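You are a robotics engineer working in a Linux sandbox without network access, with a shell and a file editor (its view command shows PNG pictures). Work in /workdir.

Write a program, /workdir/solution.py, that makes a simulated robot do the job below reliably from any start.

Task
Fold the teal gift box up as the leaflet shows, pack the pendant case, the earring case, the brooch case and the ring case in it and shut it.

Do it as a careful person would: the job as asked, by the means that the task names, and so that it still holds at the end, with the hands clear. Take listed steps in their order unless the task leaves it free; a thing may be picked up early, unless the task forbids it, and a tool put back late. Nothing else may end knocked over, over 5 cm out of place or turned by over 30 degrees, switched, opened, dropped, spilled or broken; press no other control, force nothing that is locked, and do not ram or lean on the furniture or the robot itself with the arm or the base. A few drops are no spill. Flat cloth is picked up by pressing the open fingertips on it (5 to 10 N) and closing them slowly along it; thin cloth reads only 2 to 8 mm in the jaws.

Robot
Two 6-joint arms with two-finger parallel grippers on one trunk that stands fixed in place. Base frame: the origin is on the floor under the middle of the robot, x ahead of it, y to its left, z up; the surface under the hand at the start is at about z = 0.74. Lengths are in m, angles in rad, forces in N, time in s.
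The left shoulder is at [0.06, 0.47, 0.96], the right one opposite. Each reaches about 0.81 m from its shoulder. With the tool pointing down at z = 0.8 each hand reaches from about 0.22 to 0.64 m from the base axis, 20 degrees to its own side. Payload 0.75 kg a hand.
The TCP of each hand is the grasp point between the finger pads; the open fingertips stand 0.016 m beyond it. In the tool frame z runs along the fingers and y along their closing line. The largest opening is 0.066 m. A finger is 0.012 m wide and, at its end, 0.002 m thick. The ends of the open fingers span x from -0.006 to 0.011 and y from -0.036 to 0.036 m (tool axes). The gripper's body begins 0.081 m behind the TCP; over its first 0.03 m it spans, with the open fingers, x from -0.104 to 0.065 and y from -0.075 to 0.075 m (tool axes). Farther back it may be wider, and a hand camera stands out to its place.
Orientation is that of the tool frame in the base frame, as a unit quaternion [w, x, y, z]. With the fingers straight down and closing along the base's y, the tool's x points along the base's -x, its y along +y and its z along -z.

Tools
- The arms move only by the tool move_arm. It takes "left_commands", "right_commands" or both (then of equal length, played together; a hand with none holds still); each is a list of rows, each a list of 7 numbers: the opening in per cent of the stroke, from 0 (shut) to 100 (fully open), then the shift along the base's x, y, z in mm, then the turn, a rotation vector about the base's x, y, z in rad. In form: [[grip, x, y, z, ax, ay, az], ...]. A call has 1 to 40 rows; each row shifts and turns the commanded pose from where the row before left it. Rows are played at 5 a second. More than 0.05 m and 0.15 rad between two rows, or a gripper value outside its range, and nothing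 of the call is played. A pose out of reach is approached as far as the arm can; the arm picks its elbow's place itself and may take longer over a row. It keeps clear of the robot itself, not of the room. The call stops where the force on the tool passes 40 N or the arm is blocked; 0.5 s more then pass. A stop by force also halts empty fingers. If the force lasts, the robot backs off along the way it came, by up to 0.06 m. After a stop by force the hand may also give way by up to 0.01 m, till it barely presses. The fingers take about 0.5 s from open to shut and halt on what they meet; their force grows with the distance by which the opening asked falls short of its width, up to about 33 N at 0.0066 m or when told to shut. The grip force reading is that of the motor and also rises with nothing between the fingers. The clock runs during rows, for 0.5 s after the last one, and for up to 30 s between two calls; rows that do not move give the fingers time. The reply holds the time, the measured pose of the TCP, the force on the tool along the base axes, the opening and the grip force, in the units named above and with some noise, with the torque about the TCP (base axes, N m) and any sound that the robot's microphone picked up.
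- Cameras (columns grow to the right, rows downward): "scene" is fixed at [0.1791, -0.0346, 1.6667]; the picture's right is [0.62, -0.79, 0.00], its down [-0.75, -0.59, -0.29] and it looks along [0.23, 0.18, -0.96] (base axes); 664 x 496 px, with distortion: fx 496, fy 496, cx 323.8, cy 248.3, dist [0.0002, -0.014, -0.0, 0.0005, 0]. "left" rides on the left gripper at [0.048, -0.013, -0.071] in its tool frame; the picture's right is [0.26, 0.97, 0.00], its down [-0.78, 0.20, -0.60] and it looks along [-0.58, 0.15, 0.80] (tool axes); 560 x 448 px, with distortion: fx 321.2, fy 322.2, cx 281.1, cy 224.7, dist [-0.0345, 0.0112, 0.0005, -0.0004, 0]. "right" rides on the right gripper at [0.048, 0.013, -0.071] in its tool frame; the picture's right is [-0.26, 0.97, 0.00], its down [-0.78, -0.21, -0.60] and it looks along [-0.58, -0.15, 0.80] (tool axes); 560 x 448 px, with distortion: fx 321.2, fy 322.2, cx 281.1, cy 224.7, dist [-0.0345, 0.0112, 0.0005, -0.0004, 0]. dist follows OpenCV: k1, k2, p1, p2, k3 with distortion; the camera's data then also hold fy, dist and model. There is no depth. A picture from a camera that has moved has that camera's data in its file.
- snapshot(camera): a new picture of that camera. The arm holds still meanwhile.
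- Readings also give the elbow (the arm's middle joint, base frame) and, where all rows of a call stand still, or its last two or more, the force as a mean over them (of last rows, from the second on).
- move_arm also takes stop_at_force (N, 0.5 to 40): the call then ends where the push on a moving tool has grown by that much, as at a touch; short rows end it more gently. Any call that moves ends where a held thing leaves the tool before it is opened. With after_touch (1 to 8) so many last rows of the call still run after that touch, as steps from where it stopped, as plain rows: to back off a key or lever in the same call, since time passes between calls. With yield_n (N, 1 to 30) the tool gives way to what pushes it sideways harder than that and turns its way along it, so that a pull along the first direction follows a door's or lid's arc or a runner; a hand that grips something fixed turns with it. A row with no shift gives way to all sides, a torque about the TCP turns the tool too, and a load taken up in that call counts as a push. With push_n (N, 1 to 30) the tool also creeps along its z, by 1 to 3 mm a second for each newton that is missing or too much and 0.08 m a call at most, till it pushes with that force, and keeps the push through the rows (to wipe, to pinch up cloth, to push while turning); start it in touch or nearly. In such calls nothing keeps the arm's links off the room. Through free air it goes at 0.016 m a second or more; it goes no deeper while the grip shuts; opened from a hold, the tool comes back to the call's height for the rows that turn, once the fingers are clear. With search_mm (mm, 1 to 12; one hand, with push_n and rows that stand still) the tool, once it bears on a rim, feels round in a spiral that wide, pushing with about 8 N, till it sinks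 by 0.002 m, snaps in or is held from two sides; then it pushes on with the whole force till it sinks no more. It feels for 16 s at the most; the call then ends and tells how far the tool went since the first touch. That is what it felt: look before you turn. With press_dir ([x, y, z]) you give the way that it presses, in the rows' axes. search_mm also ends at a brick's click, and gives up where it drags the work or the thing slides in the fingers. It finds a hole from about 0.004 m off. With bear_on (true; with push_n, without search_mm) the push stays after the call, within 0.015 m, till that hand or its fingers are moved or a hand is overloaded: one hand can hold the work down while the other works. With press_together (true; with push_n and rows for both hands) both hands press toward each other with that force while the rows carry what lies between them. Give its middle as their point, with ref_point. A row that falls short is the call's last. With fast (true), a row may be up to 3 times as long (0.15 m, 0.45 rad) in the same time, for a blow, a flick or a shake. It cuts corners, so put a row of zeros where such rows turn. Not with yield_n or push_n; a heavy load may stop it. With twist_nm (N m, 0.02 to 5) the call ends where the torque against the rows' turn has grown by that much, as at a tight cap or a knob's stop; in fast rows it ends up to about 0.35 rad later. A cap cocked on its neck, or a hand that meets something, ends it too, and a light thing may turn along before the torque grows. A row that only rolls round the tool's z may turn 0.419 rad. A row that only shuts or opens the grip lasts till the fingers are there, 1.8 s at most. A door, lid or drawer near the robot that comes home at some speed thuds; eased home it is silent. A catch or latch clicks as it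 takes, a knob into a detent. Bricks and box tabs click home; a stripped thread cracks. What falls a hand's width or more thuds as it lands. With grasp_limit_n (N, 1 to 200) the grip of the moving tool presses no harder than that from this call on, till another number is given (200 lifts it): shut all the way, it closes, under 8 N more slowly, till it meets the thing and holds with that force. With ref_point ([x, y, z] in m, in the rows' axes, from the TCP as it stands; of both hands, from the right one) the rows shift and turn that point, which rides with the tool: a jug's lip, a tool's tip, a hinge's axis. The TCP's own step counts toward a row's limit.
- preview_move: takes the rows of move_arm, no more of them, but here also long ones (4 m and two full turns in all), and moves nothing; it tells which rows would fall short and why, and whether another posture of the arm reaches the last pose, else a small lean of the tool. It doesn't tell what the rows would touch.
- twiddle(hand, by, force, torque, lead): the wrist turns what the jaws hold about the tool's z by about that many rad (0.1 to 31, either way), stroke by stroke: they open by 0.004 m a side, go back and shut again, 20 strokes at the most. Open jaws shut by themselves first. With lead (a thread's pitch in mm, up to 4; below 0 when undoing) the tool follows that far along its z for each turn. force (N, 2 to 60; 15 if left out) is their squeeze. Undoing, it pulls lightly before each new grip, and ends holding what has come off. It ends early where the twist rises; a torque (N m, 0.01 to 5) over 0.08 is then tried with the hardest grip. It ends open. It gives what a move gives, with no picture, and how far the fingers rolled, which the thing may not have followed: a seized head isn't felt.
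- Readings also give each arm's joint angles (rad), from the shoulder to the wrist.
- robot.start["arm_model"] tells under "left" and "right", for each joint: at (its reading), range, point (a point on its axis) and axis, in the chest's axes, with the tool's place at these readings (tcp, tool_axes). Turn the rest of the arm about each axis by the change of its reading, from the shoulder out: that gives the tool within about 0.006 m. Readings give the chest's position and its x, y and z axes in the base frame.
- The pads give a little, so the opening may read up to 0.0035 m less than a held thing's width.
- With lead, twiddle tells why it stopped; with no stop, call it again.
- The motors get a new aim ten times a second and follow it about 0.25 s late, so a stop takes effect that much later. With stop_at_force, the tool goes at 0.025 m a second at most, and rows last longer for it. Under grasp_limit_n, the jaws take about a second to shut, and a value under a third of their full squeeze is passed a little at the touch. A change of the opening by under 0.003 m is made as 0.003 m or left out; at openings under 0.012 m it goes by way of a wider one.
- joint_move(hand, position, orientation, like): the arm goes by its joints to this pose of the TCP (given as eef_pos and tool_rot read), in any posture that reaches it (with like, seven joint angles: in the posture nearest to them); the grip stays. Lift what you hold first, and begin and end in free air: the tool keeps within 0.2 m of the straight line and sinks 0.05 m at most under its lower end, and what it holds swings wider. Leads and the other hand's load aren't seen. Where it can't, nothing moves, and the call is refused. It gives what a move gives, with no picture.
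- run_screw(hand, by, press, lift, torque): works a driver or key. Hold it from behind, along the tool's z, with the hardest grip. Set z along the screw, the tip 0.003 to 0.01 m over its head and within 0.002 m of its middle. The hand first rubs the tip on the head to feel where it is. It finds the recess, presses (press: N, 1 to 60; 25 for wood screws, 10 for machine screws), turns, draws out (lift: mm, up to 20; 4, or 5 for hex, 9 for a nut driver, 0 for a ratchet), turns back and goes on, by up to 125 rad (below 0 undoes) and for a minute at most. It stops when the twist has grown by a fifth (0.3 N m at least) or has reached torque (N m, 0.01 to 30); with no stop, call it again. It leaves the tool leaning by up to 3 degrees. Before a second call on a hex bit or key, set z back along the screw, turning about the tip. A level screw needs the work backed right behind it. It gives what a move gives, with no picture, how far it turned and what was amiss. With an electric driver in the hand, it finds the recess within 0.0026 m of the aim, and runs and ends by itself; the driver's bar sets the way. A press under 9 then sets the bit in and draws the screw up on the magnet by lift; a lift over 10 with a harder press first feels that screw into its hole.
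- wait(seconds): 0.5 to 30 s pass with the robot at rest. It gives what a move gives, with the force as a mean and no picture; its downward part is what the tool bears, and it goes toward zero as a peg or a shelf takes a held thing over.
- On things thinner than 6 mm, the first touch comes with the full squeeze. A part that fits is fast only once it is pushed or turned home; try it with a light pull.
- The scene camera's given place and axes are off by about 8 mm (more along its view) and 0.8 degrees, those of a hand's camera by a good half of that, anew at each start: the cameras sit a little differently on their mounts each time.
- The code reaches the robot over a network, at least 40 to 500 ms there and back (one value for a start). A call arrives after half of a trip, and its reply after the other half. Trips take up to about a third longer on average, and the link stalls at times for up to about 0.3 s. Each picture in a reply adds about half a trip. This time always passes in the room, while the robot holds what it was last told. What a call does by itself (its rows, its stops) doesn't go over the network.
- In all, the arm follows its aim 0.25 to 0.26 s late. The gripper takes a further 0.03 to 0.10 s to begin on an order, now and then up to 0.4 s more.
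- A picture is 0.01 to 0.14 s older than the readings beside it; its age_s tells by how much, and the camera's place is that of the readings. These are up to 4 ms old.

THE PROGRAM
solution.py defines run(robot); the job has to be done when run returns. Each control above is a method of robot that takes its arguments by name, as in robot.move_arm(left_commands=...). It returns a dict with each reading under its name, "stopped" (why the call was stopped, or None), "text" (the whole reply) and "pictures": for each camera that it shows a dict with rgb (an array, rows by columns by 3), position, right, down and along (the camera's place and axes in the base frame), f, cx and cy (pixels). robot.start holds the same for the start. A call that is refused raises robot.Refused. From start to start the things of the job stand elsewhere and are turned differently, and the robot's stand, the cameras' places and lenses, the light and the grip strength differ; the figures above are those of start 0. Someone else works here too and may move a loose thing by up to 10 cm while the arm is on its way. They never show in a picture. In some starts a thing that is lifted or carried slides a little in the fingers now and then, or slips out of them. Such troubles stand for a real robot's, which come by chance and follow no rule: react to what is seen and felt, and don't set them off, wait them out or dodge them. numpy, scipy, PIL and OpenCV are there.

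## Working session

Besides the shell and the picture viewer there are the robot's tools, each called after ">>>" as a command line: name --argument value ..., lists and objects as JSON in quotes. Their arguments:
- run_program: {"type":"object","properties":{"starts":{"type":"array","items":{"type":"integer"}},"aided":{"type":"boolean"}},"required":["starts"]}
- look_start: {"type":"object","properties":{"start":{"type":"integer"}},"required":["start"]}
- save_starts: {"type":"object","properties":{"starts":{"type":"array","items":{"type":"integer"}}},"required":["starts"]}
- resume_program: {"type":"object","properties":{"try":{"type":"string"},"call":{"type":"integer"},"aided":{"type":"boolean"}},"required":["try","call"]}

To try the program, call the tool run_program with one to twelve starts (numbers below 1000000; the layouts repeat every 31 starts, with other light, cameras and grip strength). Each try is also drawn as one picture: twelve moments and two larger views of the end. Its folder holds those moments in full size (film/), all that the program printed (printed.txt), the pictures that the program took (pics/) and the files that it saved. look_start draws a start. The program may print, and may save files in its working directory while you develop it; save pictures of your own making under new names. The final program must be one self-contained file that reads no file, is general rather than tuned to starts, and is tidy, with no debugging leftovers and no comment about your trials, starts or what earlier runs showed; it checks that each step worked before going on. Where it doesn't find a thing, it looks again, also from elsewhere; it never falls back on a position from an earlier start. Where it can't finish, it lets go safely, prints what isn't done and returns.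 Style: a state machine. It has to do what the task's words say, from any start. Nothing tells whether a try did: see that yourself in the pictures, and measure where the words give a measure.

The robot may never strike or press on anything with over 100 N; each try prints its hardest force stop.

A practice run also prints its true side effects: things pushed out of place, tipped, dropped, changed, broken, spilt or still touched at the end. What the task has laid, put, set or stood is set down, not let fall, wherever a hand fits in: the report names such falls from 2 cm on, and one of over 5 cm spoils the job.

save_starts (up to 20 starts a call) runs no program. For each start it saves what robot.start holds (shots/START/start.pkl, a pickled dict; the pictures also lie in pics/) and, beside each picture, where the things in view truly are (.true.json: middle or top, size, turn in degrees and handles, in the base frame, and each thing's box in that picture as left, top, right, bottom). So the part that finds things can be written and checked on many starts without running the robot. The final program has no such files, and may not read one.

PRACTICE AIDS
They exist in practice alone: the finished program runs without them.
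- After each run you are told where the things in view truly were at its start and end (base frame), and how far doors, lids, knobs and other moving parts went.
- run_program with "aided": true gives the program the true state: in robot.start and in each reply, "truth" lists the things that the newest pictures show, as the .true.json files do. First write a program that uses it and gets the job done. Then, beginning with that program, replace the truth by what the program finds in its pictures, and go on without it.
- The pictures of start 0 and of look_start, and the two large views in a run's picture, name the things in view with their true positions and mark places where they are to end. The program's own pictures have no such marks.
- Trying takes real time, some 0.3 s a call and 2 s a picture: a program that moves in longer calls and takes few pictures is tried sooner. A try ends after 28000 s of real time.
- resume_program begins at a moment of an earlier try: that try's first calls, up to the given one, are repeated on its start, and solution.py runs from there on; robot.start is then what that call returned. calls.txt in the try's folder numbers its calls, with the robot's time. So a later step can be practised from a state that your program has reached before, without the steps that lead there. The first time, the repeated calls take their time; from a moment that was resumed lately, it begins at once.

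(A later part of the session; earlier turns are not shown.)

```bash
cd /workdir; cat src/d_plan.py
```

```text
# ---------------------------------------------------------------- room for the hands and the box

class Hull:
    """A convex piece of the hand as half-spaces, with points along its edges."""

    def __init__(self, corners):
        hull = ConvexHull(corners)
        planes = np.unique(hull.equations.round(6), axis=0)
        self.normals, self.offsets = planes[:, :3], -planes[:, 3]
        on = abs(corners @ self.normals.T - self.offsets) < 1e-5
        self.points = np.concatenate([
            np.linspace(corners[i], corners[j], int(np.linalg.norm(corners[i] - corners[j]) / (2 * MM)) + 2)
            for i, j in combinations(hull.vertices, 2) if (on[i] & on[j]).sum() >= 2])

    def distance(self, points):
        return (points @ self.normals.T - self.offsets).max(axis=-1)


FINGERS = {s: Hull(finger_hull(s, 0.0)) for s in (1, -1)}
PALM_HULLS = [Hull(part) for part in PALM]
# The hand as balls (x, y, z, radius); those of the fingers move apart with them.
PALM_BALLS = np.array([(0, y, -92, 40) for y in (-50, 0, 50)] + [(0, 0, z, 42) for z in (-140, -190)]
                      + [(-78, 0, -107, 40), (46, 0, -82, 32)]) * MM
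FINGER_BALLS = np.array([(4, 2, 6, 11), (2, 7, -14, 18), (0, 14, -45, 27)]) * MM
BODY_X, BODY_Z = 0.182, 0.836              # the robot's own platform reaches this far and this high
BODY_MARGINS = np.repeat([6, 38, 6, 12], [16, 4, 12, 16]) * MM     # for each corner of a hand; its motor needs more
SIDES = ("left", "right")
OTHER = {"left": "right", "right": "left"}


def finger_points(finger, opening):
    return FINGERS[finger].points + finger * opening / 2 * EY


def hand_balls(pose, opening):
    balls = np.concatenate([PALM_BALLS] + [(FINGER_BALLS + (0, opening / 2, 0, 0)) * (1, s, 1, 1) for s in (1, -1)])
    return np.c_[carry(pose, balls[:, :3]), balls[:, 3]]


def balls_apart(a, b):
    """The least gap between two sets of balls; b may be a stack of such sets."""
    gaps = cdist(a[:, :3], b.reshape(-1, 4)[:, :3]) - a[:, 3:] - b.reshape(-1, 4)[:, 3]
    return gaps.min(axis=0).reshape(b.shape[:-1]).min(axis=-1)


def hand_corners(pose, opening):
    return carry(pose, np.concatenate(PALM + [finger_hull(s, opening)[:8] for s in (1, -1)]))


def from_body(corners):
    """How much room a hand with these corners (or each of many) has to spare from the robot's platform."""
    distances = np.linalg.norm(np.maximum(corners[..., ::2] - (BODY_X, BODY_Z), 0), axis=-1)
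    return (distances - np.resize(BODY_MARGINS, corners.shape[-2])).min(axis=-1)


def card_points(angles, panels=PANELS):
    """Points all over these panels, in the box frame."""
    frames = panel_frames(np.eye(4), angles)
    return np.concatenate([np.empty((0, 3))] + [carry(frames[s.panel], s.cloud) for s in SOLIDS if s.panel in panels])


def clearance(pose, opening, for_palm, for_fingers):
    """The least gap from a hand's palm to one set of points on the card and from its fingers to another."""
    palm, fingers = (carry(inverse(pose), points) for points in (for_palm, for_fingers))
    palm, fingers = palm[palm[:, 2] < -0.05], fingers[(abs(fingers) < 0.08).all(axis=1)]
    gaps = [hull.distance(palm) for hull in PALM_HULLS]
    gaps += [hull.distance(fingers - s * opening / 2 * EY) for s, hull in FINGERS.items()]
    return np.concatenate(gaps).min(initial=0.02) - CARD / 2


class Room:
    """Which of the table is bare, and how high the things on the rest of it may be."""

    CELL, CORNER, SHAPE = 5 * MM, np.array([0.0, -0.7]), (190, 300)
    TALL, BESIDE, LOW = 0.13, 0.05, 0.022
    NEAR_EDGE, FAR = 0.27, 0.6
    TRAY = 0.072                               # how far the tray reaches from a case on it

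    def __init__(self):
        self.cells = np.c_[np.indices(self.SHAPE).reshape(2, -1).T * self.CELL + self.CORNER,
                           np.full(np.prod(self.SHAPE), TABLE_Z)]
        self.bare = np.zeros(len(self.cells), bool)
        self.cases = {}                        # where each case was last seen outside the box
        self.hints = defaultdict(list)         # where something like a case showed, but not well enough
        self.measure()

    def see(self, belief, picture):
        """Any picture can show that the table is bare; only the one from above, that something stands on it."""
        pose = belief.camera(picture)
        pixels, depth = picture.pixels(pose, self.cells)
        seen = (depth > 0.05) & picture.inside(pixels) & ~picture.at(belief.hidden(picture, pose, 6), pixels)
        seen &= ~picture.at(picture.is_teal, pixels)
        colour = np.log(picture.at(picture.rgb, pixels) + 4)
        tint = colour[:, ::2] - colour[:, 1:2]
        card = carry(belief.box(), card_points(belief.angles()))
        near_card = cKDTree(card).query(self.cells, distance_upper_bound=0.05)[0]
        wood = seen & (near_card > 0.015) & (near_card < 0.05) & (tint[:, 0] - tint[:, 1] > 0.3)
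        if wood.sum() > 50:
            table = np.linalg.norm(tint - np.median(tint[wood], axis=0), axis=1) < 0.2
            self.bare |= seen & table
            if picture.camera == "scene":
                self.bare &= ~seen | table | (colour.max(axis=1) < np.median(colour[wood, 0]) - 0.6)
        self.bare |= near_card < 9 * MM
        self.measure()

    def measure(self):
        taken = ~self.bare & (self.cells[:, 0] > self.NEAR_EDGE)
        taken = cv2.morphologyEx(taken.reshape(self.SHAPE).astype(np.uint8), cv2.MORPH_OPEN, np.ones((4, 4), np.uint8))
        heights = np.where(self.cells[:, 0] > self.FAR, self.TALL, self.BESIDE)
        from_cases = cdist(self.cells[:, :2], np.reshape([*self.cases.values()], (-1, 3))[:, :2]).min(axis=1, initial=1)
        heights[from_cases < 0.11] = self.LOW
        self.heights = cv2.dilate(taken * heights.reshape(self.SHAPE), np.ones((5, 5), np.uint8))
        outside, inside = (cv2.distanceTransform(mask, cv2.DIST_L2, 5) for mask in (1 - taken, taken))
        self.distances = np.minimum((outside - inside) * self.CELL, from_cases.reshape(self.SHAPE) - self.TRAY)

    def at(self, grid, points):
        index = np.round((points[..., :2] - self.CORNER) / self.CELL).astype(int)
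        return grid[np.clip(index[..., 0], 0, self.SHAPE[0] - 1), np.clip(index[..., 1], 0, self.SHAPE[1] - 1)]

    def hand_fits(self, corners):
        """Whether a hand with these corners (or each of many) is clear of the things around and of the robot."""
        height = self.at(self.heights, corners)
        return ((corners[..., 2] > TABLE_Z + height + 0.01) | (height == 0)).all(axis=-1) & (from_body(corners) > 0)


# ---------------------------------------------------------------- choosing a stroke, an arm and a place
# Strokes are given in the box frame, so that they follow the box when it is seen to have moved.

class Stroke:
    """One way to do a step: make(angles) gives its keys for the creases as they are."""

    def __init__(self, make, angles, cost=0.0, sides=SIDES):
        self.make, self.cost, self.sides = make, cost, sides
        keys = make(angles)
        self.keys = [keys[i] for i in np.unique(np.linspace(0, len(keys) - 1, 7).round().astype(int))]
        self.poses = np.array([key.pose for key in self.keys])
        self.wrists = self.poses[:, :3, 3] - Chain.HAND * self.poses[:, :3, 2]
        self.corners = np.concatenate([hand_corners(key.pose, key.opening) for key in self.keys])
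        self.balls = np.array([hand_balls(key.pose, key.opening) for key in self.keys])

    def is_clear(self, touched):
        """Whether the hand keeps off the table and the card; the fingers may touch the named panels."""
        rest = [name for name in PANELS if name not in touched]
        return all(hand_corners(key.pose, 0.0)[:8 * len(PALM), 2].min() > 0.015
                   and clearance(key.pose, key.opening, card_points(key.angles), card_points(key.angles, rest)) > 2 * MM
                   for key in self.keys)

    def ease(self, rig, side, boxes, tried=()):
        """How well an arm can play the stroke with the box in each of these frames; -inf where it cannot.

        It counts against a posture if it is like one that was tried before.
        """
        chain = rig.hands[side].chain
        q = chain.joints(boxes[:, None] @ self.poses) - rig.belief[side][:6]
        room = chain.room(q).min(axis=1)
        able = (side in self.sides) & (room > 0.08) & (abs(np.diff(q, axis=1)).max(axis=(1, 2), initial=0) < 1.5)
        alike = sum(abs(q[:, -1] - posture).max(axis=1) < 0.3 for hand, posture in tried if hand == side)
        ease = np.where(able, np.minimum(room, 0.4) - self.cost - 0.08 * alike, -np.inf)
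        corners = spread_over(boxes[able], self.corners)
        ease[able] -= np.where(rig.room.hand_fits(corners), 15 * np.maximum(0.016 - from_body(corners), 0), np.inf)
        return ease


def pressing(spot, lean, heading, spin, angles):
    """The key at which the shut fingers stand on a spot of the box frame."""
    rot = turn(heading * EZ) @ turn(lean * EY) @ turn(spin * EZ) @ DOWN
    tip = np.r_[finger_hull(1, 0)[:4], finger_hull(-1, 0)[:4]]
    low = tip[tip @ rot[2] < (tip @ rot[2]).min() + 0.3 * MM].mean(axis=0)
    return [Key(frame(rot, spot - rot @ low), 0.0, angles=angles)]


def lifted(pose, distance):
    """A pose on the way off a hold, which leads up and then back along the fingers."""
    rise = min(distance, 0.018)
    return shifted(pose, rise * EZ - (distance - rise) * pose[:3, 2])


def laid_over(pose, edge):
    """The pose, shifted so that the shut fingers lie across an edge along x, their tips reaching beyond it."""
    pose = shifted(pose, (edge[1] + 6 * MM - carry(pose, finger_hull(1, 0)[:4] * (1, 0, 1))[:, 1].min()) * EY)
    points = carry(pose, np.r_[finger_points(1, 0), finger_points(-1, 0)])
    over = points[abs(points[:, 1] - edge[1]) < MM]
    return shifted(pose, (edge - over[over[:, 2].argmin()]) * (1, 0, 1))


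def leaning(wall, spot, lean, heading, spin, angles):
    """The key at which the shut fingers, from outside, lie across a wall's top at a spot of its inner edge."""
    about = frame(np.c_[-PANELS[wall].axis, np.cross(PANELS[wall].axis, EZ), EZ])
    spot = carry(inverse(about), spot)
    return [key._replace(pose=about @ laid_over(key.pose, spot)) for key in pressing(spot, lean, heading, spin, angles)]


TILTS = [(0, 0), *product((22, 43), range(0, 360, 30))]
RIM = np.array([0, -58.4, 44])             # the inner edge of the latched front wall's top, in mm
RIM_TILTS = list(product((45, 55), range(-150, -29, 15)))


def holds_on(spots, stages, wall=None):
    """Ways to press on one of these spots (in mm), flat or on a wall, that keep clear of the card in these stages."""
    spots = np.array(list(spots)) * MM
    make, tilts = (partial(leaning, wall), RIM_TILTS) if wall else (pressing, TILTS)
    points = np.concatenate([card_points(angles) for angles in stages])
    points = points[points[:, 2] > spots[0, 2] + 3 * MM]
    holds = [Stroke(partial(make, spot, lean * DEG, heading * DEG, spin * DEG), stages[0], lean / 300)
             for spot, (lean, heading), spin in product(spots, tilts, (0, 90, 180, 270))]
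    return [hold for hold in holds if hold.corners[:8 * len(PALM), 2].min() > 0.015
            and clearance(hold.poses[0], 0.0, points, points) > 4 * MM]


# A task is one step of the job: the strokes that could do it, the procedure that plays one, and up to two lists of
# holds for the other hand: of the first it needs one all through the stroke, of the second one at its end.
SPANS = slice(None), slice(-1, None)
Task = namedtuple("Task", "name creases strokes holds perform")
Plan = namedtuple("Plan", "score task side stroke holds index", defaults=(None,) * 5)


def standing_walls(angles):
    walls = [name for name in ("left side", "right side") if 60 * DEG < angles[name] < 110 * DEG]
    return walls + ["front"] if is_latched(angles) else walls


def is_latched(angles):
    return angles["front"] > 78 * DEG and angles["top"] + angles["inner"] > 140 * DEG


def footprint(angles):
    """Points round the box as it is seen from above, in the box frame."""
    cell, half = 3 * MM, 100
    mask = np.zeros((2 * half,) * 2, np.uint8)
    mask[tuple(np.round(card_points(angles)[:, 1::-1] / cell).astype(int).T + half)] = 1
    mask = cv2.morphologyEx(mask, cv2.MORPH_CLOSE, np.ones((7, 7), np.uint8))
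    rim = max(cv2.findContours(mask, cv2.RETR_EXTERNAL, cv2.CHAIN_APPROX_NONE)[0], key=len)[::4, 0]
    return np.c_[(rim - half) * cell, np.zeros(len(rim))]


class Places:
    """The places to which the box can be slid without touching anything, and the way to each."""

    STEP = np.array([0.015, 0.015, 10 * DEG])

    def __init__(self, rig, margin):
        now, may_turn = rig.belief["place"], standing_walls(rig.belief.angles())
        counts = [np.arange(np.ceil((low - at) / step), (high - at) / step)
                  for low, high, at, step in zip((0.27, -0.05), (0.56, 0.42), now, self.STEP)]
        counts = [np.union1d(steps, [0]) for steps in counts] + [np.arange(-19, 20) if may_turn else [0]]
        cells = np.stack(np.meshgrid(*counts, indexing="ij"), axis=-1)
        self.places, here = now + cells * self.STEP, (cells == 0).all(axis=-1)
        rim = spread_over(placed(self.places.reshape(-1, 3)), footprint(rig.belief.angles()))
        space = np.minimum(rig.room.at(rig.room.distances, rim), rim[..., 0] - BODY_X - 6 * MM)
        space = space.min(axis=1).reshape(here.shape)
        self.steps = np.where(here, 0.0, np.inf)
        for step in range(1, here.size):
            free = space >= min(margin, space[here][0] + 3 * MM * (step - 2))
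            reached = binary_dilation(np.isfinite(self.steps), np.ones((3, 3, 3))) & free & np.isinf(self.steps)
            if not reached.any():
                break
            self.steps[reached] = step
        self.cells = np.argwhere(np.isfinite(self.steps))
        self.boxes = placed(self.places[tuple(self.cells.T)])
        self.costs = 0.03 * self.steps[tuple(self.cells.T)]

    def way(self, index):
        cell, home, way = self.cells[index], np.argwhere(self.steps == 0)[0], []
        while self.steps[tuple(cell)] > 0:
            way.insert(0, self.places[tuple(cell)])
            nearer = self.cells[(abs(self.cells - cell).max(axis=1) == 1)
                                & (self.steps[tuple(self.cells.T)] < self.steps[tuple(cell)])]
            aim = cell + (home - cell) / self.steps[tuple(cell)]
            cell = min(nearer, key=lambda near: np.linalg.norm(near - aim))
        return way


def arms_cross(left, right):
    """Whether with the wrists at these points one hand would stand in the way of the other's forearm."""
    crossed = left[..., 1] < right[..., 1] - 0.06
    for side, own, other in (("left", left, right), ("right", right, left)):
        way, apart = unit((Chain(side).shoulder - own)[..., :2]), (other - own)[..., :2]
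        along = (apart * way).sum(axis=-1)
        crossed |= (along > 0) & ((apart ** 2).sum(axis=-1) - along ** 2 < 0.085 ** 2)
    return crossed


def crowding(stroke, span, others):
    """The cost of each of some other hands being close to a part of a stroke; infinite where they would touch."""
    apart = balls_apart(np.concatenate(stroke.balls[span]), others)
    return np.where(apart > -0.005, 40 * np.maximum(0.008 - apart, 0), np.inf)


def best_plan(rig, task, boxes, costs=0.0):
    """The best arm, stroke and holds for a task, with the box in one of these frames."""
    best, tried = Plan(-np.inf), rig.tried[task.name]
    if not (task.strokes and all(task.holds)):
        return best
    balls = [np.array([np.concatenate(hold.balls) for hold in holds]) for holds in task.holds]
    for late in range(1, len(balls)):          # the hand has to come down to this hold beside the other
        above = [hand_balls(shifted(lifted(hold.poses[0], 0.04), 0.02 * EZ), 0) for hold in task.holds[late]]
        balls[late] = np.concatenate([balls[late], above], axis=1)
    wrists = [np.array([hold.wrists[-1:] for hold in holds]) for holds in task.holds]
    crowded = [[crowding(stroke, span, group) for group, span in zip(balls, SPANS)] for stroke in task.strokes]
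    for side in SIDES:
        ease = np.array([stroke.ease(rig, side, boxes, tried) for stroke in task.strokes]) - costs
        places = np.argsort(-ease.max(axis=0))[:1500]
        places = places[np.isfinite(ease.max(axis=0)[places])]
        holding = [np.array([hold.ease(rig, OTHER[side], boxes[places], tried) for hold in holds]) for holds in task.holds]
        for stroke, own, rows in zip(task.strokes, ease[:, places], crowded):
            tables = [table - row[:, None] for row, table in zip(rows, holding)]
            hope = 0.6 * own + 0.4 * np.min([table.max(axis=0) for table in tables] or [own], axis=0)
            for j in np.argsort(-hope)[:200]:
                if hope[j] <= best.score:
                    break
                box, columns = boxes[places[j]], []
                for table, theirs, span in zip(tables, wrists, SPANS):
                    pair = {side: carry(box, stroke.wrists[span]), OTHER[side]: carry(box, theirs)}
                    columns.append(np.where(arms_cross(**pair).any(axis=1), -np.inf, table[:, j]))
                score = 0.6 * own[j] + 0.4 * min([column.max() for column in columns] or [own[j]])
                if score > best.score:
                    best = Plan(score, task, side, stroke,
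                                [holds[column.argmax()] for holds, column in zip(task.holds, columns)], places[j])
    return best


def plan_any(rig, makers, content):
    """A plan for one of some tasks, and the way along which to slide the box first if no plan reaches this score."""
    tasks, best = [], Plan(-np.inf)
    for make in makers:
        tasks.append(make())
        best = max(best, best_plan(rig, tasks[-1], rig.belief.box()[None]), key=lambda plan: plan.score)
        if best.score > content:
            return best, []
    for margin, enough in ((0.01, 0.0), (0.0, -np.inf), (-0.012, -np.inf), (-0.025, -np.inf)):
        places = Places(rig, margin)
        moved = max((best_plan(rig, task, places.boxes, places.costs) for task in tasks), key=lambda plan: plan.score)
        plan, way = (moved, places.way(moved.index)) if moved.score > best.score + 0.06 else (best, [])
        if plan.score > enough:
            return plan, way
    raise Trouble(f"no hand finds a way to {tasks[0].name}")
```

```bash
cd /workdir; cat src/f_acts.py; cat src/h_job.py
```

```text
# ---------------------------------------------------------------- looking

SIGHT = {"left": unit([-0.72, 0.15, 0.68]), "right": unit([-0.72, -0.15, 0.68])}    # clear of the fingers, tool axes
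LENS = np.array([0.048, 0.0, -0.071])
SURE = 0.05                                # the lead from which a crease's angle counts as seen


def view_poses(rig, side, target, distances, leans=(0, 25, 45)):
    """(pose, joints) from which this hand's camera sees a point, with room all round the hand."""
    chain, found = rig.hands[side].chain, []
    card = carry(rig.belief.box(), card_points(rig.belief.angles()))
    home = np.arctan2(*(chain.shoulder - target)[1::-1])
    for distance, lean, veer, spin in product(distances, leans, (0, -60, 60), range(0, 360, 60)):
        if lean or not veer:
            rot = (turn((home + veer * DEG) * EZ) @ turn(lean * DEG * EY) @ turn(spin * DEG * EZ) @ turn(40 * DEG * EY)
                   @ DOWN)
            pose = frame(rot, target - rot @ (LENS + distance * SIGHT[side]))
            q = chain.joints(pose)
            corners = hand_corners(pose, STROKE)
            if (chain.room(q) > 0.2 and corners[:, 2].min() > TABLE_Z + 0.06 and rig.room.hand_fits(corners - 0.02 * EX)
                    and clearance(pose, STROKE, card, card) > 0.015):
                found.append((pose, q))
    return found


def park(rig, *sides):
    rig.play({side: rig.route(side, parking(side)) for side in sides if gap(rig.aim(side), parking(side))[0] > 0.01})


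def make_way(rig, side, *poses):
    """Park the other hand if it is near any of these poses or the way there."""
    other, path = OTHER[side], [rig.aim(side), *poses]
    spots = [between(a, b, share) for a, b in zip(path, path[1:]) for share in (0.33, 0.67, 1)]
    swept = np.concatenate([hand_balls(shifted(spot, z * EZ), STROKE) for spot in spots for z in (0, 0.08)])
    if balls_apart(swept, hand_balls(rig.aim(other), STROKE)) < 0.08:
        park(rig, other)


def look_from(rig, side, poses):
    """Bring a hand to the first of these poses that it can get to. Returns its picture, or None."""
    for pose in poses:
        with suppress(NoWay):
            make_way(rig, side, pose)
            rig.travel(side, pose, STROKE, margin=0.03)
            return rig.picture(side)
    return None


def views_of(rig, target, sides=SIDES, leans=(0, 25, 45)):
    """Pictures of a point, each from another place: by the hands' cameras, and at last from above."""
    lenses = []
    for side in (*sides, *sides):
        views = [(pose, q) for pose, q in view_poses(rig, side, target, (0.2, 0.26), leans)
                 if all(np.linalg.norm(carry(pose, LENS) - lens) > 0.09 for lens in lenses)]
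        views.sort(key=lambda view: np.linalg.norm((view[1] - rig.hands[side].q) * (2, 2, 2, 1, 1, 0.6)))
        picture = look_from(rig, side, [pose for pose, _ in views[:4]])
        if picture:
            lenses.append(carry(rig.aim(side), LENS))
            yield picture
    park(rig, *SIDES)
    yield rig.picture("scene")


def fit_creases(belief, picture, creases, sure):
    """Fit the box with some creases read afresh. Returns which of them showed, or None if the picture disagrees."""
    for _ in range(2):
        start, readings = belief.state(), {}
        if creases:
            belief.fit_box(picture, borne_by(creases))
            readings = belief.scan(picture, creases)
        shown = [name for name, (_, lead, _) in readings.items() if lead > sure]
        anew = {name: angle for name, (angle, _, news) in readings.items() if name in shown or news > SURE}
        scanned = belief.box()
        belief.restore(start)
        for name, angle in with_top(anew).items():
            belief.guess(name, angle, (10 if name not in shown else 6 if name in ROLL[1:] else 3) * DEG)
        if not belief.fit_box(picture):
            break
        if not anew or gap(scanned, belief.box())[0] < 3 * MM:
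            counts = {name: belief.agreement(picture, borne_by([name])) for name in creases}
            if any(counts[name][0] < 0.45 * counts[name][1] for name in anew):
                break
            return [name for name, (good, count) in counts.items() if name in shown
                    or (good >= max(15, 0.8 * count) and belief.spread(name)[0] < 2 * DEG and name not in ROLL)]
        place = belief["place"]
        belief.restore(start)
        belief.guess("place", place, [3 * MM, 3 * MM, 0.02])
    return None


def take_in(belief, picture, creases=(), searches=((0.025, 15 * DEG), (0.125, 45 * DEG)), sure=SURE):
    """Bring the box's estimate up to date. Returns which of some creases showed, or None if the box did not."""
    before = belief.state()
    for reach in (None, *searches):
        if reach:
            belief.search([picture], reach)
        shown = fit_creases(belief, picture, creases, sure)
        if shown is not None:
            return shown
        belief.restore(before)
    return None


def examine(rig, creases, side="left"):
    """Look at the box until it is found and the first of these creases shows; each further view settles it more."""
    belief, found = rig.belief, False
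    target = carry(belief.box(), card_points(belief.angles(), creases[:1] or ["floor"]).mean(axis=0))
    for count, picture in enumerate(views_of(rig, target, (side, OTHER[side]), (25, 45)), 1):
        shown = take_in(belief, picture, creases, sure=SURE / count)
        found |= shown is not None
        if shown is not None and set(creases[:1]) <= set(shown):
            break
    if not found:
        raise Trouble("the box is not to be seen")


def confirm(rig, side):
    """Before touching the box: see from close by, or else from a little higher, that it lies where it was."""
    belief, before, here = rig.belief, rig.belief.box(), rig.aim(side)
    belief.disturb(1.5 * MM)
    if take_in(belief, rig.picture(side), searches=()) is None:
        with suppress(NoWay):
            rig.move(side, rig.within_reach(side, shifted(here, 0.08 * EZ)))
        if take_in(belief, rig.picture(side), searches=()) is None and take_in(belief, rig.picture("scene")) is None:
            raise Trouble("the box is not to be seen")
    distance, angle = gap(before, belief.box())
    if distance > 0.015 or angle > 6 * DEG:
        raise Trouble("the box has moved")
    rig.move(side, here)


def survey(rig, side, count):
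    """Pictures of the blank from postures as unlike as can be, which show the arm's own errors."""
    middle, views = rig.belief.box()[:3, 3], []
    toward = unit((rig.hands[side].chain.shoulder - middle) * (1, 1, 0))
    for aside in (0, 0.05, 0.1):
        if len(views) < 4 * count:
            views += view_poses(rig, side, middle + aside * toward, (0.22, 0.30))
    taken, chosen = [rig.hands[side].q], []
    for _ in range(min(count, len(views))):
        pose, q = max(views, key=lambda view: min(np.linalg.norm((view[1] - q) * (2, 2, 2, 1, 1.5, 0.6)) for q in taken))
        taken.append(q)
        chosen.append((pose, q))
    while chosen:
        pose, _ = chosen.pop(int(np.argmin([abs(q - rig.hands[side].q).max() for _, q in chosen])))
        yield from filter(None, [look_from(rig, side, [pose])])


def overlook(rig):
    """With the hands out of the way, see the box and what stands around it from above. Returns the picture."""
    park(rig, *SIDES)
    picture = rig.picture("scene")
    if take_in(rig.belief, picture) is not None:
        rig.room.see(rig.belief, picture)
    return picture


# ---------------------------------------------------------------- touching the box

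def on_box(rig, keys):
    box = rig.belief.box()
    return [Key(box @ key.pose, key.opening, box[:3, :3] @ key.push) for key in keys]


def shut_on(keys):
    return [key._replace(opening=0.0) for key in keys]


def pushing(keys, push):
    return [key._replace(push=push) for key in keys]


def follow(rig, side, keys, speed=0.05, **options):
    """Play keys that are given in the box frame."""
    stopped = rig.move(side, *on_box(rig, keys), speed=speed, **options)
    if stopped:
        raise Trouble(f"the {side} hand was stopped: {stopped}")


def follow_held(rig, side, keys, speed):
    """Play keys while the other hand, which bears on the box, pushes against them."""
    track, holder = rig.track(side, on_box(rig, keys), speed), rig.hands[OTHER[side]]
    stopped = rig.play({side: track,
                        holder.side: [(holder.goal, 0.0, (-0.6, -0.6, 0) * push + holder.push * EZ) for *_, push in track]})
    if stopped:
        raise Trouble(f"the {side} hand was stopped: {stopped}")


def reach_for(rig, side, stroke):
    """Bring a hand to the start of a stroke and look from there. Returns the keys for the box as it is seen."""
    rig.travel(side, rig.belief.box() @ stroke.keys[0].pose, stroke.keys[0].opening)
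    confirm(rig, side)
    return stroke.make(rig.belief.angles())


def press(rig, side, hold, force, look=True):
    """Bear down on the box: with the shut fingers, or, where the hold has them open, by a wall that they pinch."""
    key = hold.keys[0]

    def over(height):
        return rig.within_reach(side, lifted(rig.belief.box() @ key.pose, height))

    if look:
        make_way(rig, side, over(0))
        rig.travel(side, over(0.04), STROKE)
        confirm(rig, side)
    rig.travel(side, over(0.04), key.opening)
    rig.move(side, over(0.018 if key.opening else 0.007))
    if key.opening or key.pose[2, 3] > 0.04:   # the top of a wall is narrow
        rig.settle(side)
    rig.holder, rig.hold = side, key
    if key.opening:
        follow(rig, side, [key], 0.04)
        if rig.grip(side, 0.0, grasp_limit_n=18) < 0.3 * MM:
            raise Trouble("the fingers missed the wall")
    follow(rig, side, shut_on([key, key._replace(push=-force * EZ)]), 0.03)
    rig.bear(side, force)
    rig.belief.disturb(2 * MM)


def unpress(rig, side):
    if rig.holder and rig.hold.opening:
        rig.move(side, rig.aim(side))
        rig.grip(side, rig.hold.opening, grasp_limit_n=200)
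    rig.holder = None
    rig.move(side, rig.aim(side), *(rig.within_reach(side, lifted(rig.aim(side), h)) for h in (0.018, 0.05)))
    rig.belief.disturb(2 * MM)


def haul(rig, way):
    """Slide the box through these places: by a standing wall if it has one, else under the pressing fingers."""
    belief = rig.belief
    while way:
        angles, boxes = belief.angles(), placed([belief["place"], *way])
        walls = standing_walls(angles)
        grips = [grip for wall in walls
                 for grip in choices(partial(wall_keys, wall), angles, [wall, *ROLL], u=millimetres(0, -30, 30),
                                     pitch=degrees(0, -25, 25, -45, 45), flip=FLIPS)]
        options = []
        for grip, side in product(grips or holds_on(product([0], (0, -45, 45), [3]), [angles]), SIDES):
            ease, chain = grip.ease(rig, side, boxes), rig.hands[side].chain
            steady = np.r_[True, abs(np.diff(chain.joints(boxes @ grip.poses[-1]), axis=0)).max(axis=1) < 1]
            span = np.cumprod(np.isfinite(ease) & steady).sum()
            options.append((span, ease[:span].min(initial=1), side, grip))
        span, _, side, grip = max(options, key=lambda option: option[:2])
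        if span < 2:
            raise Trouble("no hand can slide the box")
        make_way(rig, side, *(boxes[:span] @ grip.poses[-1]))
        if grips:
            keys = reach_for(rig, side, grip)
            follow(rig, side, keys)
            if rig.grip(side, 0.0, grasp_limit_n=15) < 0.5 * MM:
                raise Trouble("the fingers missed the wall")
            rig.move(side, *[shifted(box @ keys[-1].pose, MM * EZ) for box in boxes[1:span]], speed=0.06)
            rig.grip(side, FORK, grasp_limit_n=200)
            rig.back_off(side, 0.04)
        else:
            press(rig, side, grip, 6.0)
            rig.move(side, *[Key(box @ grip.poses[0], 0.0, -6 * EZ) for box in boxes[1:span]], speed=0.05)
            unpress(rig, side)
        belief.guess("place", way[span - 2], [5 * MM, 5 * MM, 0.05])
        examine(rig, [], side)
        distance, angle = gap(belief.box(), boxes[span - 1])
        way = way[span - 1:] if distance < 0.025 and angle < 12 * DEG else []


# ---------------------------------------------------------------- the job

class Job:
    """The state machine. Each state is a method that returns the next one."""

    TRIES, SETBACKS = 7, 22                    # how often one step is tried, and how many troubles are borne in all

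    def __init__(self, robot):
        self.rig = Rig(robot)
        self.plan, self.hauls, self.tries, self.troubles = None, 0, Counter(), []
        self.calibrated, self.tips_seen = False, set()

    def run(self):
        state = self.find
        while state:
            try:
                state = state()
            except (Trouble, self.rig.robot.Refused) as trouble:
                self.troubles.append(str(trouble))
                if state == self.give_up:
                    break
                state = self.recover if len(self.troubles) < self.SETBACKS else self.give_up
        self.report()

    def find(self):
        """Find the flat blank, and learn from looking at it how the arms and the cameras truly stand."""
        rig, belief = self.rig, self.rig.belief
        pictures = [rig.picture(camera, None if self.troubles else rig.robot.start) for camera in (*SIDES, "scene")]
        for side, picture in zip(SIDES, pictures):
            self.see_tips(picture)
            rig.anchor(side)
        belief.guess("place", find_blank(belief, pictures), [0.02, 0.02, 0.06])
        if not any([belief.fit_box(picture) for picture in pictures]):
            raise Trouble("the blank is not to be seen")
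        rig.room.see(belief, pictures[2])
        spot_cases(rig, pictures[2], CASES)
        pictures = []
        for side in SIDES[::-1]:
            for picture in survey(rig, side, 5):
                self.see_tips(picture)
                if take_in(belief, picture) is not None:
                    pictures.append(picture)
        if len(self.tips_seen) < 2 or len(pictures) < 6:
            raise Trouble("the blank and the fingers do not show well enough")
        for picture in pictures:
            rig.room.see(belief, picture)
        spot_cases(rig, overlook(rig), CASES)
        self.calibrated = True
        for name in CASES:
            if name not in rig.room.cases:
                locate(rig, name)
        return self.choose

    def see_tips(self, picture):
        if picture.camera not in self.tips_seen and self.rig.belief.fit_tips(picture):
            self.tips_seen.add(picture.camera)

    def open_steps(self):
        """The makers of the tasks that may come next."""
        rig, angles = self.rig, self.rig.belief.angles()
        steps = folding_steps(angles)
        loose = [name for name in CASES if name not in rig.belief.packed]
        if steps:
            return steps
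        if is_down(angles):
            return [] if rig.lid_pressed else [partial(seating, angles)]
        if loose:
            locate(rig, loose[0])
            return self.open_steps() if loose[0] in rig.belief.packed else [partial(packing, rig, loose[0])]
        return [partial(shutting, angles)]

    def choose(self):
        """Pick the next step and the way to do it; slide the box first if the arms cannot do it where it lies."""
        steps = self.open_steps()
        if not steps:
            return self.finish
        content = 0.05 if self.hauls == 0 else -1.0
        self.plan, way = plan_any(self.rig, steps, content)
        if way:
            overlook(self.rig)
            self.plan, way = plan_any(self.rig, steps, content)
        if not way:
            return self.perform
        self.hauls += 1
        if self.hauls > self.TRIES:
            raise Trouble("the box cannot be brought into reach")
        haul(self.rig, way)
        return self.choose

    def perform(self):
        rig, plan, task, self.hauls = self.rig, self.plan, self.plan.task, 0
        self.tries[task.name] += 1
        if self.tries[task.name] > self.TRIES:
            self.troubles.append(f"it did not work to {task.name}")
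            return self.give_up
        for side, stroke in [(plan.side, plan.stroke)] + [(OTHER[plan.side], hold) for hold in plan.holds]:
            rig.tried[task.name].append((side, rig.solve(side, rig.belief.box() @ stroke.poses[-1])))
        task.perform(rig, plan)
        return self.check

    def check(self):
        """See what the step has done to the creases; the next choice goes by that."""
        if self.plan.task.creases:
            self.rig.belief.disturb(2 * MM, 3 * DEG)
            self.examine()
        return self.choose

    def examine(self):
        belief, plan = self.rig.belief, self.plan
        examine(self.rig, [name for name in plan.task.creases if name not in belief.locked], plan.side)
        if is_latched(belief.angles()):
            belief.lock_front()

    def let_go(self):
        """Open the fingers and draw them off, the box being held down meanwhile if it was."""
        rig, holder = self.rig, self.rig.holder
        for side in SIDES:
            rig.anchor(side)
        if holder:
            rig.move(holder, Key(rig.aim(holder), 0.0, -HOLD * EZ))
        for side in sorted(SIDES, key=lambda side: side == holder):
            try:
                if side == holder:
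                    unpress(rig, side)
                elif gap(rig.aim(side), parking(side))[0] > 0.02:
                    rig.grip(side, min(rig.hands[side].width + 0.026, STROKE), grasp_limit_n=200)
                    rig.back_off(side, 0.06)
            except NoWay:
                rig.rise(side)
        park(rig, *SIDES)
        for side in SIDES:
            rig.anchor(side)

    def recover(self):
        """Get the hands clear and see afresh how things stand."""
        self.let_go()
        if not self.calibrated:
            return self.find
        self.rig.belief.disturb(8 * MM, 7 * DEG)
        overlook(self.rig)
        if self.plan:
            self.examine()
        return self.choose

    def finish(self):
        park(self.rig, *SIDES)

    def give_up(self):
        self.let_go()

    def report(self):
        angles = self.rig.belief.angles()
        undone = ["folding the box"] * bool(folding_steps(angles))
        undone += [f"packing the {name}" for name in CASES if name not in self.rig.belief.packed]
        undone += ["shutting the lid"] * (not (is_down(angles) and self.rig.lid_pressed))
        reason = "".join(f" ({trouble})" for trouble in self.troubles[-1:])
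        print(f"Not done: {', '.join(undone)}{reason}." if undone else "The box is folded, packed and shut.")


def run(robot):
    Job(robot).run()
```

```bash
cd /workdir; W=170; export W; cut -c1-190 runs/087_start70/log.txt | tail -n 70 | head -n 50; ls runs/087_start70 | head -n 30
```

```text
206 == choose t=527 cpu=67 wall=06:37:41
206 PLAN 3s fold the right back ear in left 0.27 [2.653, 0.0, -1.0] [([4, -135, 19], [0.0, 0.0, 0.0])] 7 [325.7 118.3 -18.9]
208  look s ok 90/91 B 431 118 y-88.9   | T 429 121 742 y-89 t0 RB -6? 
208 PLAN 3s fold the right back ear in left 0.27 [2.653, 0.0, -1.0] [([4, -135, 19], [0.0, 0.0, 0.0])] 7 [325.7 118.4 -18.9]
210  look l ok 74/74 B 432 118 y-88.9   | T 429 121 742 y-89 t0 RB -6? 
212   f [-5] l [-91  28  20] miss [-1.  -2.3 -0.6] F [ 0 -1  3] w 37.0 | T 429 121 742 y-89 t0 RB -6?
213   grip 15 l [-91  28  19] miss [-0.5 -2.4 -2.4] F [-3 -4  2] w 2.1 | T 430 125 741 y-89 t0 RB -6?
215   grip 200 l [ -60 -181   23] miss [ 1.7 -0.5  0.7] F [ 3  3 -2] w 30.1 | T 320 123 742 y-19 t0 RB -6?
218  look l ok 203/234 B 322 120 y-19.1   | T 320 123 742 y-19 t0 RB -6 
218 == choose t=556 cpu=74 wall=06:38:21
218 PLAN 1s fold the right back ear in left 0.40 [2.653, 0.0, -1.0] [([4, -135, 19], [0.0, 0.0, 0.0])]  
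221  look r ok 42/43 B 325 120 y-19.3   | T 320 123 742 y-19 t0 RB -6? 
225   f [-6] r [  -1 -142   -4] miss [-0.7 -6.7 -7.4] F [-2 -3  8] w 0.0 | T 296 125 748 y-17 t44 RB -6?
227   bear 15.0 r [  -3 -143   -7] miss [ -3.   -8.3 -10.2] F [-4 -4 14] w 0.0 | T 292 125 744 y-16 t44 RB -6?
229  look l FAIL 3/80 B 325 120 y-19.3   | T 290 124 742 y-16 t43 RB -6 
231  look l FAIL 5/145 B 325 120 y-19.3   | T 290 124 742 y-16 t43 RB -6 
232  look s FAIL 13/35 B 325 120 y-19.3   | T 290 124 742 y-16 t43 RB -6 OFF [('RF', 86, '80')]
232 TROUBLE the box is not to be seen
236   grip 200 l [ 94  95 136] miss [ 0.2 -0.   1. ] F [ 1 -1  0] w 52.0 | T 281 124 733 y-11 t43 RB -6
   ! 238 move_arm ['heard: thud, thud']
242  look s FAIL 0/0 B 325 120 y-19.3   | T 270 191 61 y-122 t166 RB -6? 
244  look l FAIL 44/118 B 325 120 y-19.3 RB -6 ['RB 84(0,73)', 'RB 21(2,2)', 'RB 21(2,2)'] | T 270 191 61 y-122 t166 RB -6? 
247  look r FAIL 0/0 B 325 120 y-19.3 RB -6 ['RB 135(2,19)', 'RB 0(0,0)', 'RB 0(0,0)'] | T 270 191 61 y-122 t166 RB -6? 
249  look l FAIL 58/139 B 325 120 y-19.3 RB -6 ['RB 33(0,34)', 'RB 0(0,0)', 'RB 21(0,0)'] | T 270 191 61 y-122 t166 RB -6? 
252  look r FAIL 0/0 B 325 120 y-19.3 RB -6 ['RB 135(1,1)', 'RB 0(0,0)', 'RB 0(0,0)'] | T 270 191 61 y-122 t166 RB -6? 
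254  look s FAIL 0/0 B 325 120 y-19.3 RB -6 ['RB 0(0,0)', 'RB 0(0,0)', 'RB 0(0,0)'] | T 270 191 61 y-122 t166 RB -6? 
254 TROUBLE the box is not to be seen
259  look s FAIL 0/0 B 325 120 y-19.3   | T 270 191 61 y-122 t166 RB -6? 
261  look l FAIL 48/131 B 325 120 y-19.3 RB -6 ['RB 87(1,73)', 'RB 12(5,1)', 'RB 12(5,1)'] | T 270 191 61 y-122 t166 RB -6? 
264  look r FAIL 0/0 B 325 120 y-19.3 RB -6 ['RB 135(2,19)', 'RB 0(0,0)', 'RB 0(0,0)'] | T 270 191 61 y-122 t166 RB -6? 
266  look l FAIL 61/171 B 325 120 y-19.3 RB -6 ['RB 36(0,34)', 'RB 0(0,0)', 'RB 27(0,0)'] | T 270 191 61 y-122 t166 RB -6? 
269  look r FAIL 0/0 B 325 120 y-19.3 RB -6 ['RB 135(1,1)', 'RB 0(0,0)', 'RB 0(0,0)'] | T 270 191 61 y-122 t166 RB -6? 
271  look s FAIL 0/0 B 325 120 y-19.3 RB -6 ['RB 0(0,0)', 'RB 0(0,0)', 'RB 0(0,0)'] | T 270 191 61 y-122 t166 RB -6? 
271 TROUBLE the box is not to be seen
276  look s FAIL 0/0 B 325 120 y-19.3   | T 270 191 61 y-122 t166 RB -6? 
278  look l FAIL 43/104 B 325 120 y-19.3 RB -6 ['RB 84(1,73)', 'RB 12(3,1)', 'RB 12(1,2)'] | T 270 191 61 y-122 t166 RB -6? 
281  look r FAIL 0/0 B 325 120 y-19.3 RB -6 ['RB 135(2,19)', 'RB 0(0,0)', 'RB 0(0,0)'] | T 270 191 61 y-122 t166 RB -6? 
283  look l FAIL 61/173 B 325 120 y-19.3 RB -6 ['RB 30(0,34)', 'RB 0(0,0)', 'RB 15(0,0)'] | T 270 191 61 y-122 t166 RB -6? 
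286  look r FAIL 0/0 B 325 120 y-19.3 RB -6 ['RB 135(1,1)', 'RB 0(0,0)', 'RB 0(0,0)'] | T 270 191 61 y-122 t166 RB -6? 
288  look s FAIL 0/0 B 325 120 y-19.3 RB -6 ['RB 0(0,0)', 'RB 0(0,0)', 'RB 0(0,0)'] | T 270 191 61 y-122 t166 RB -6? 
288 TROUBLE the box is not to be seen
293  look s FAIL 0/0 B 325 120 y-19.3   | T 270 191 61 y-122 t166 RB -6? 
295  look l FAIL 44/100 B 325 120 y-19.3 RB -6 ['RB 90(1,74)', 'RB 51(1,6)', 'RB 30(0,2)'] | T 269 191 61 y-122 t166 RB -6? 
298  look r FAIL 0/0 B 325 120 y-19.3 RB -6 ['RB 135(2,19)', 'RB 0(0,0)', 'RB 0(0,0)'] | T 269 191 61 y-122 t166 RB -6? 
300  look l FAIL 59/156 B 325 120 y-19.3 RB -6 ['RB 30(0,34)', 'RB 0(0,0)', 'RB 15(0,0)'] | T 269 191 61 y-122 t166 RB -6? 
303  look r FAIL 0/0 B 325 120 y-19.3 RB -6 ['RB 135(1,1)', 'RB 0(0,0)', 'RB 0(0,0)'] | T 269 191 61 y-122 t166 RB -6? 
305  look s FAIL 0/0 B 325 120 y-19.3 RB -6 ['RB 0(0,0)', 'RB 0(0,0)', 'RB 0(0,0)'] | T 269 191 61 y-122 t166 RB -6? 
305 TROUBLE the box is not to be seen
310  look s FAIL 0/0 B 325 120 y-19.3   | T 269 191 61 y-122 t166 RB -6? 
312  look l FAIL 47/134 B 325 120 y-19.3 RB -6 ['RB 84(0,73)', 'RB 3(3,0)', 'RB 3(3,0)'] | T 269 191 61 y-122 t166 RB -6? 
calls.pkl
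calls.txt
ck_103.pkl
ck_122.pkl
ck_134.pkl
ck_154.pkl
ck_165.pkl
ck_186.pkl
ck_206.pkl
ck_218.pkl
ck_29.pkl
ck_51.pkl
ck_72.pkl
ck_84.pkl
film
film.png
log.txt
o005.jpg
o007.jpg
o009.jpg
o011.jpg
o013.jpg
o016.jpg
o018.jpg
o020.jpg
o023.jpg
o026.jpg
o029.jpg
o031.jpg
o051.jpg
```

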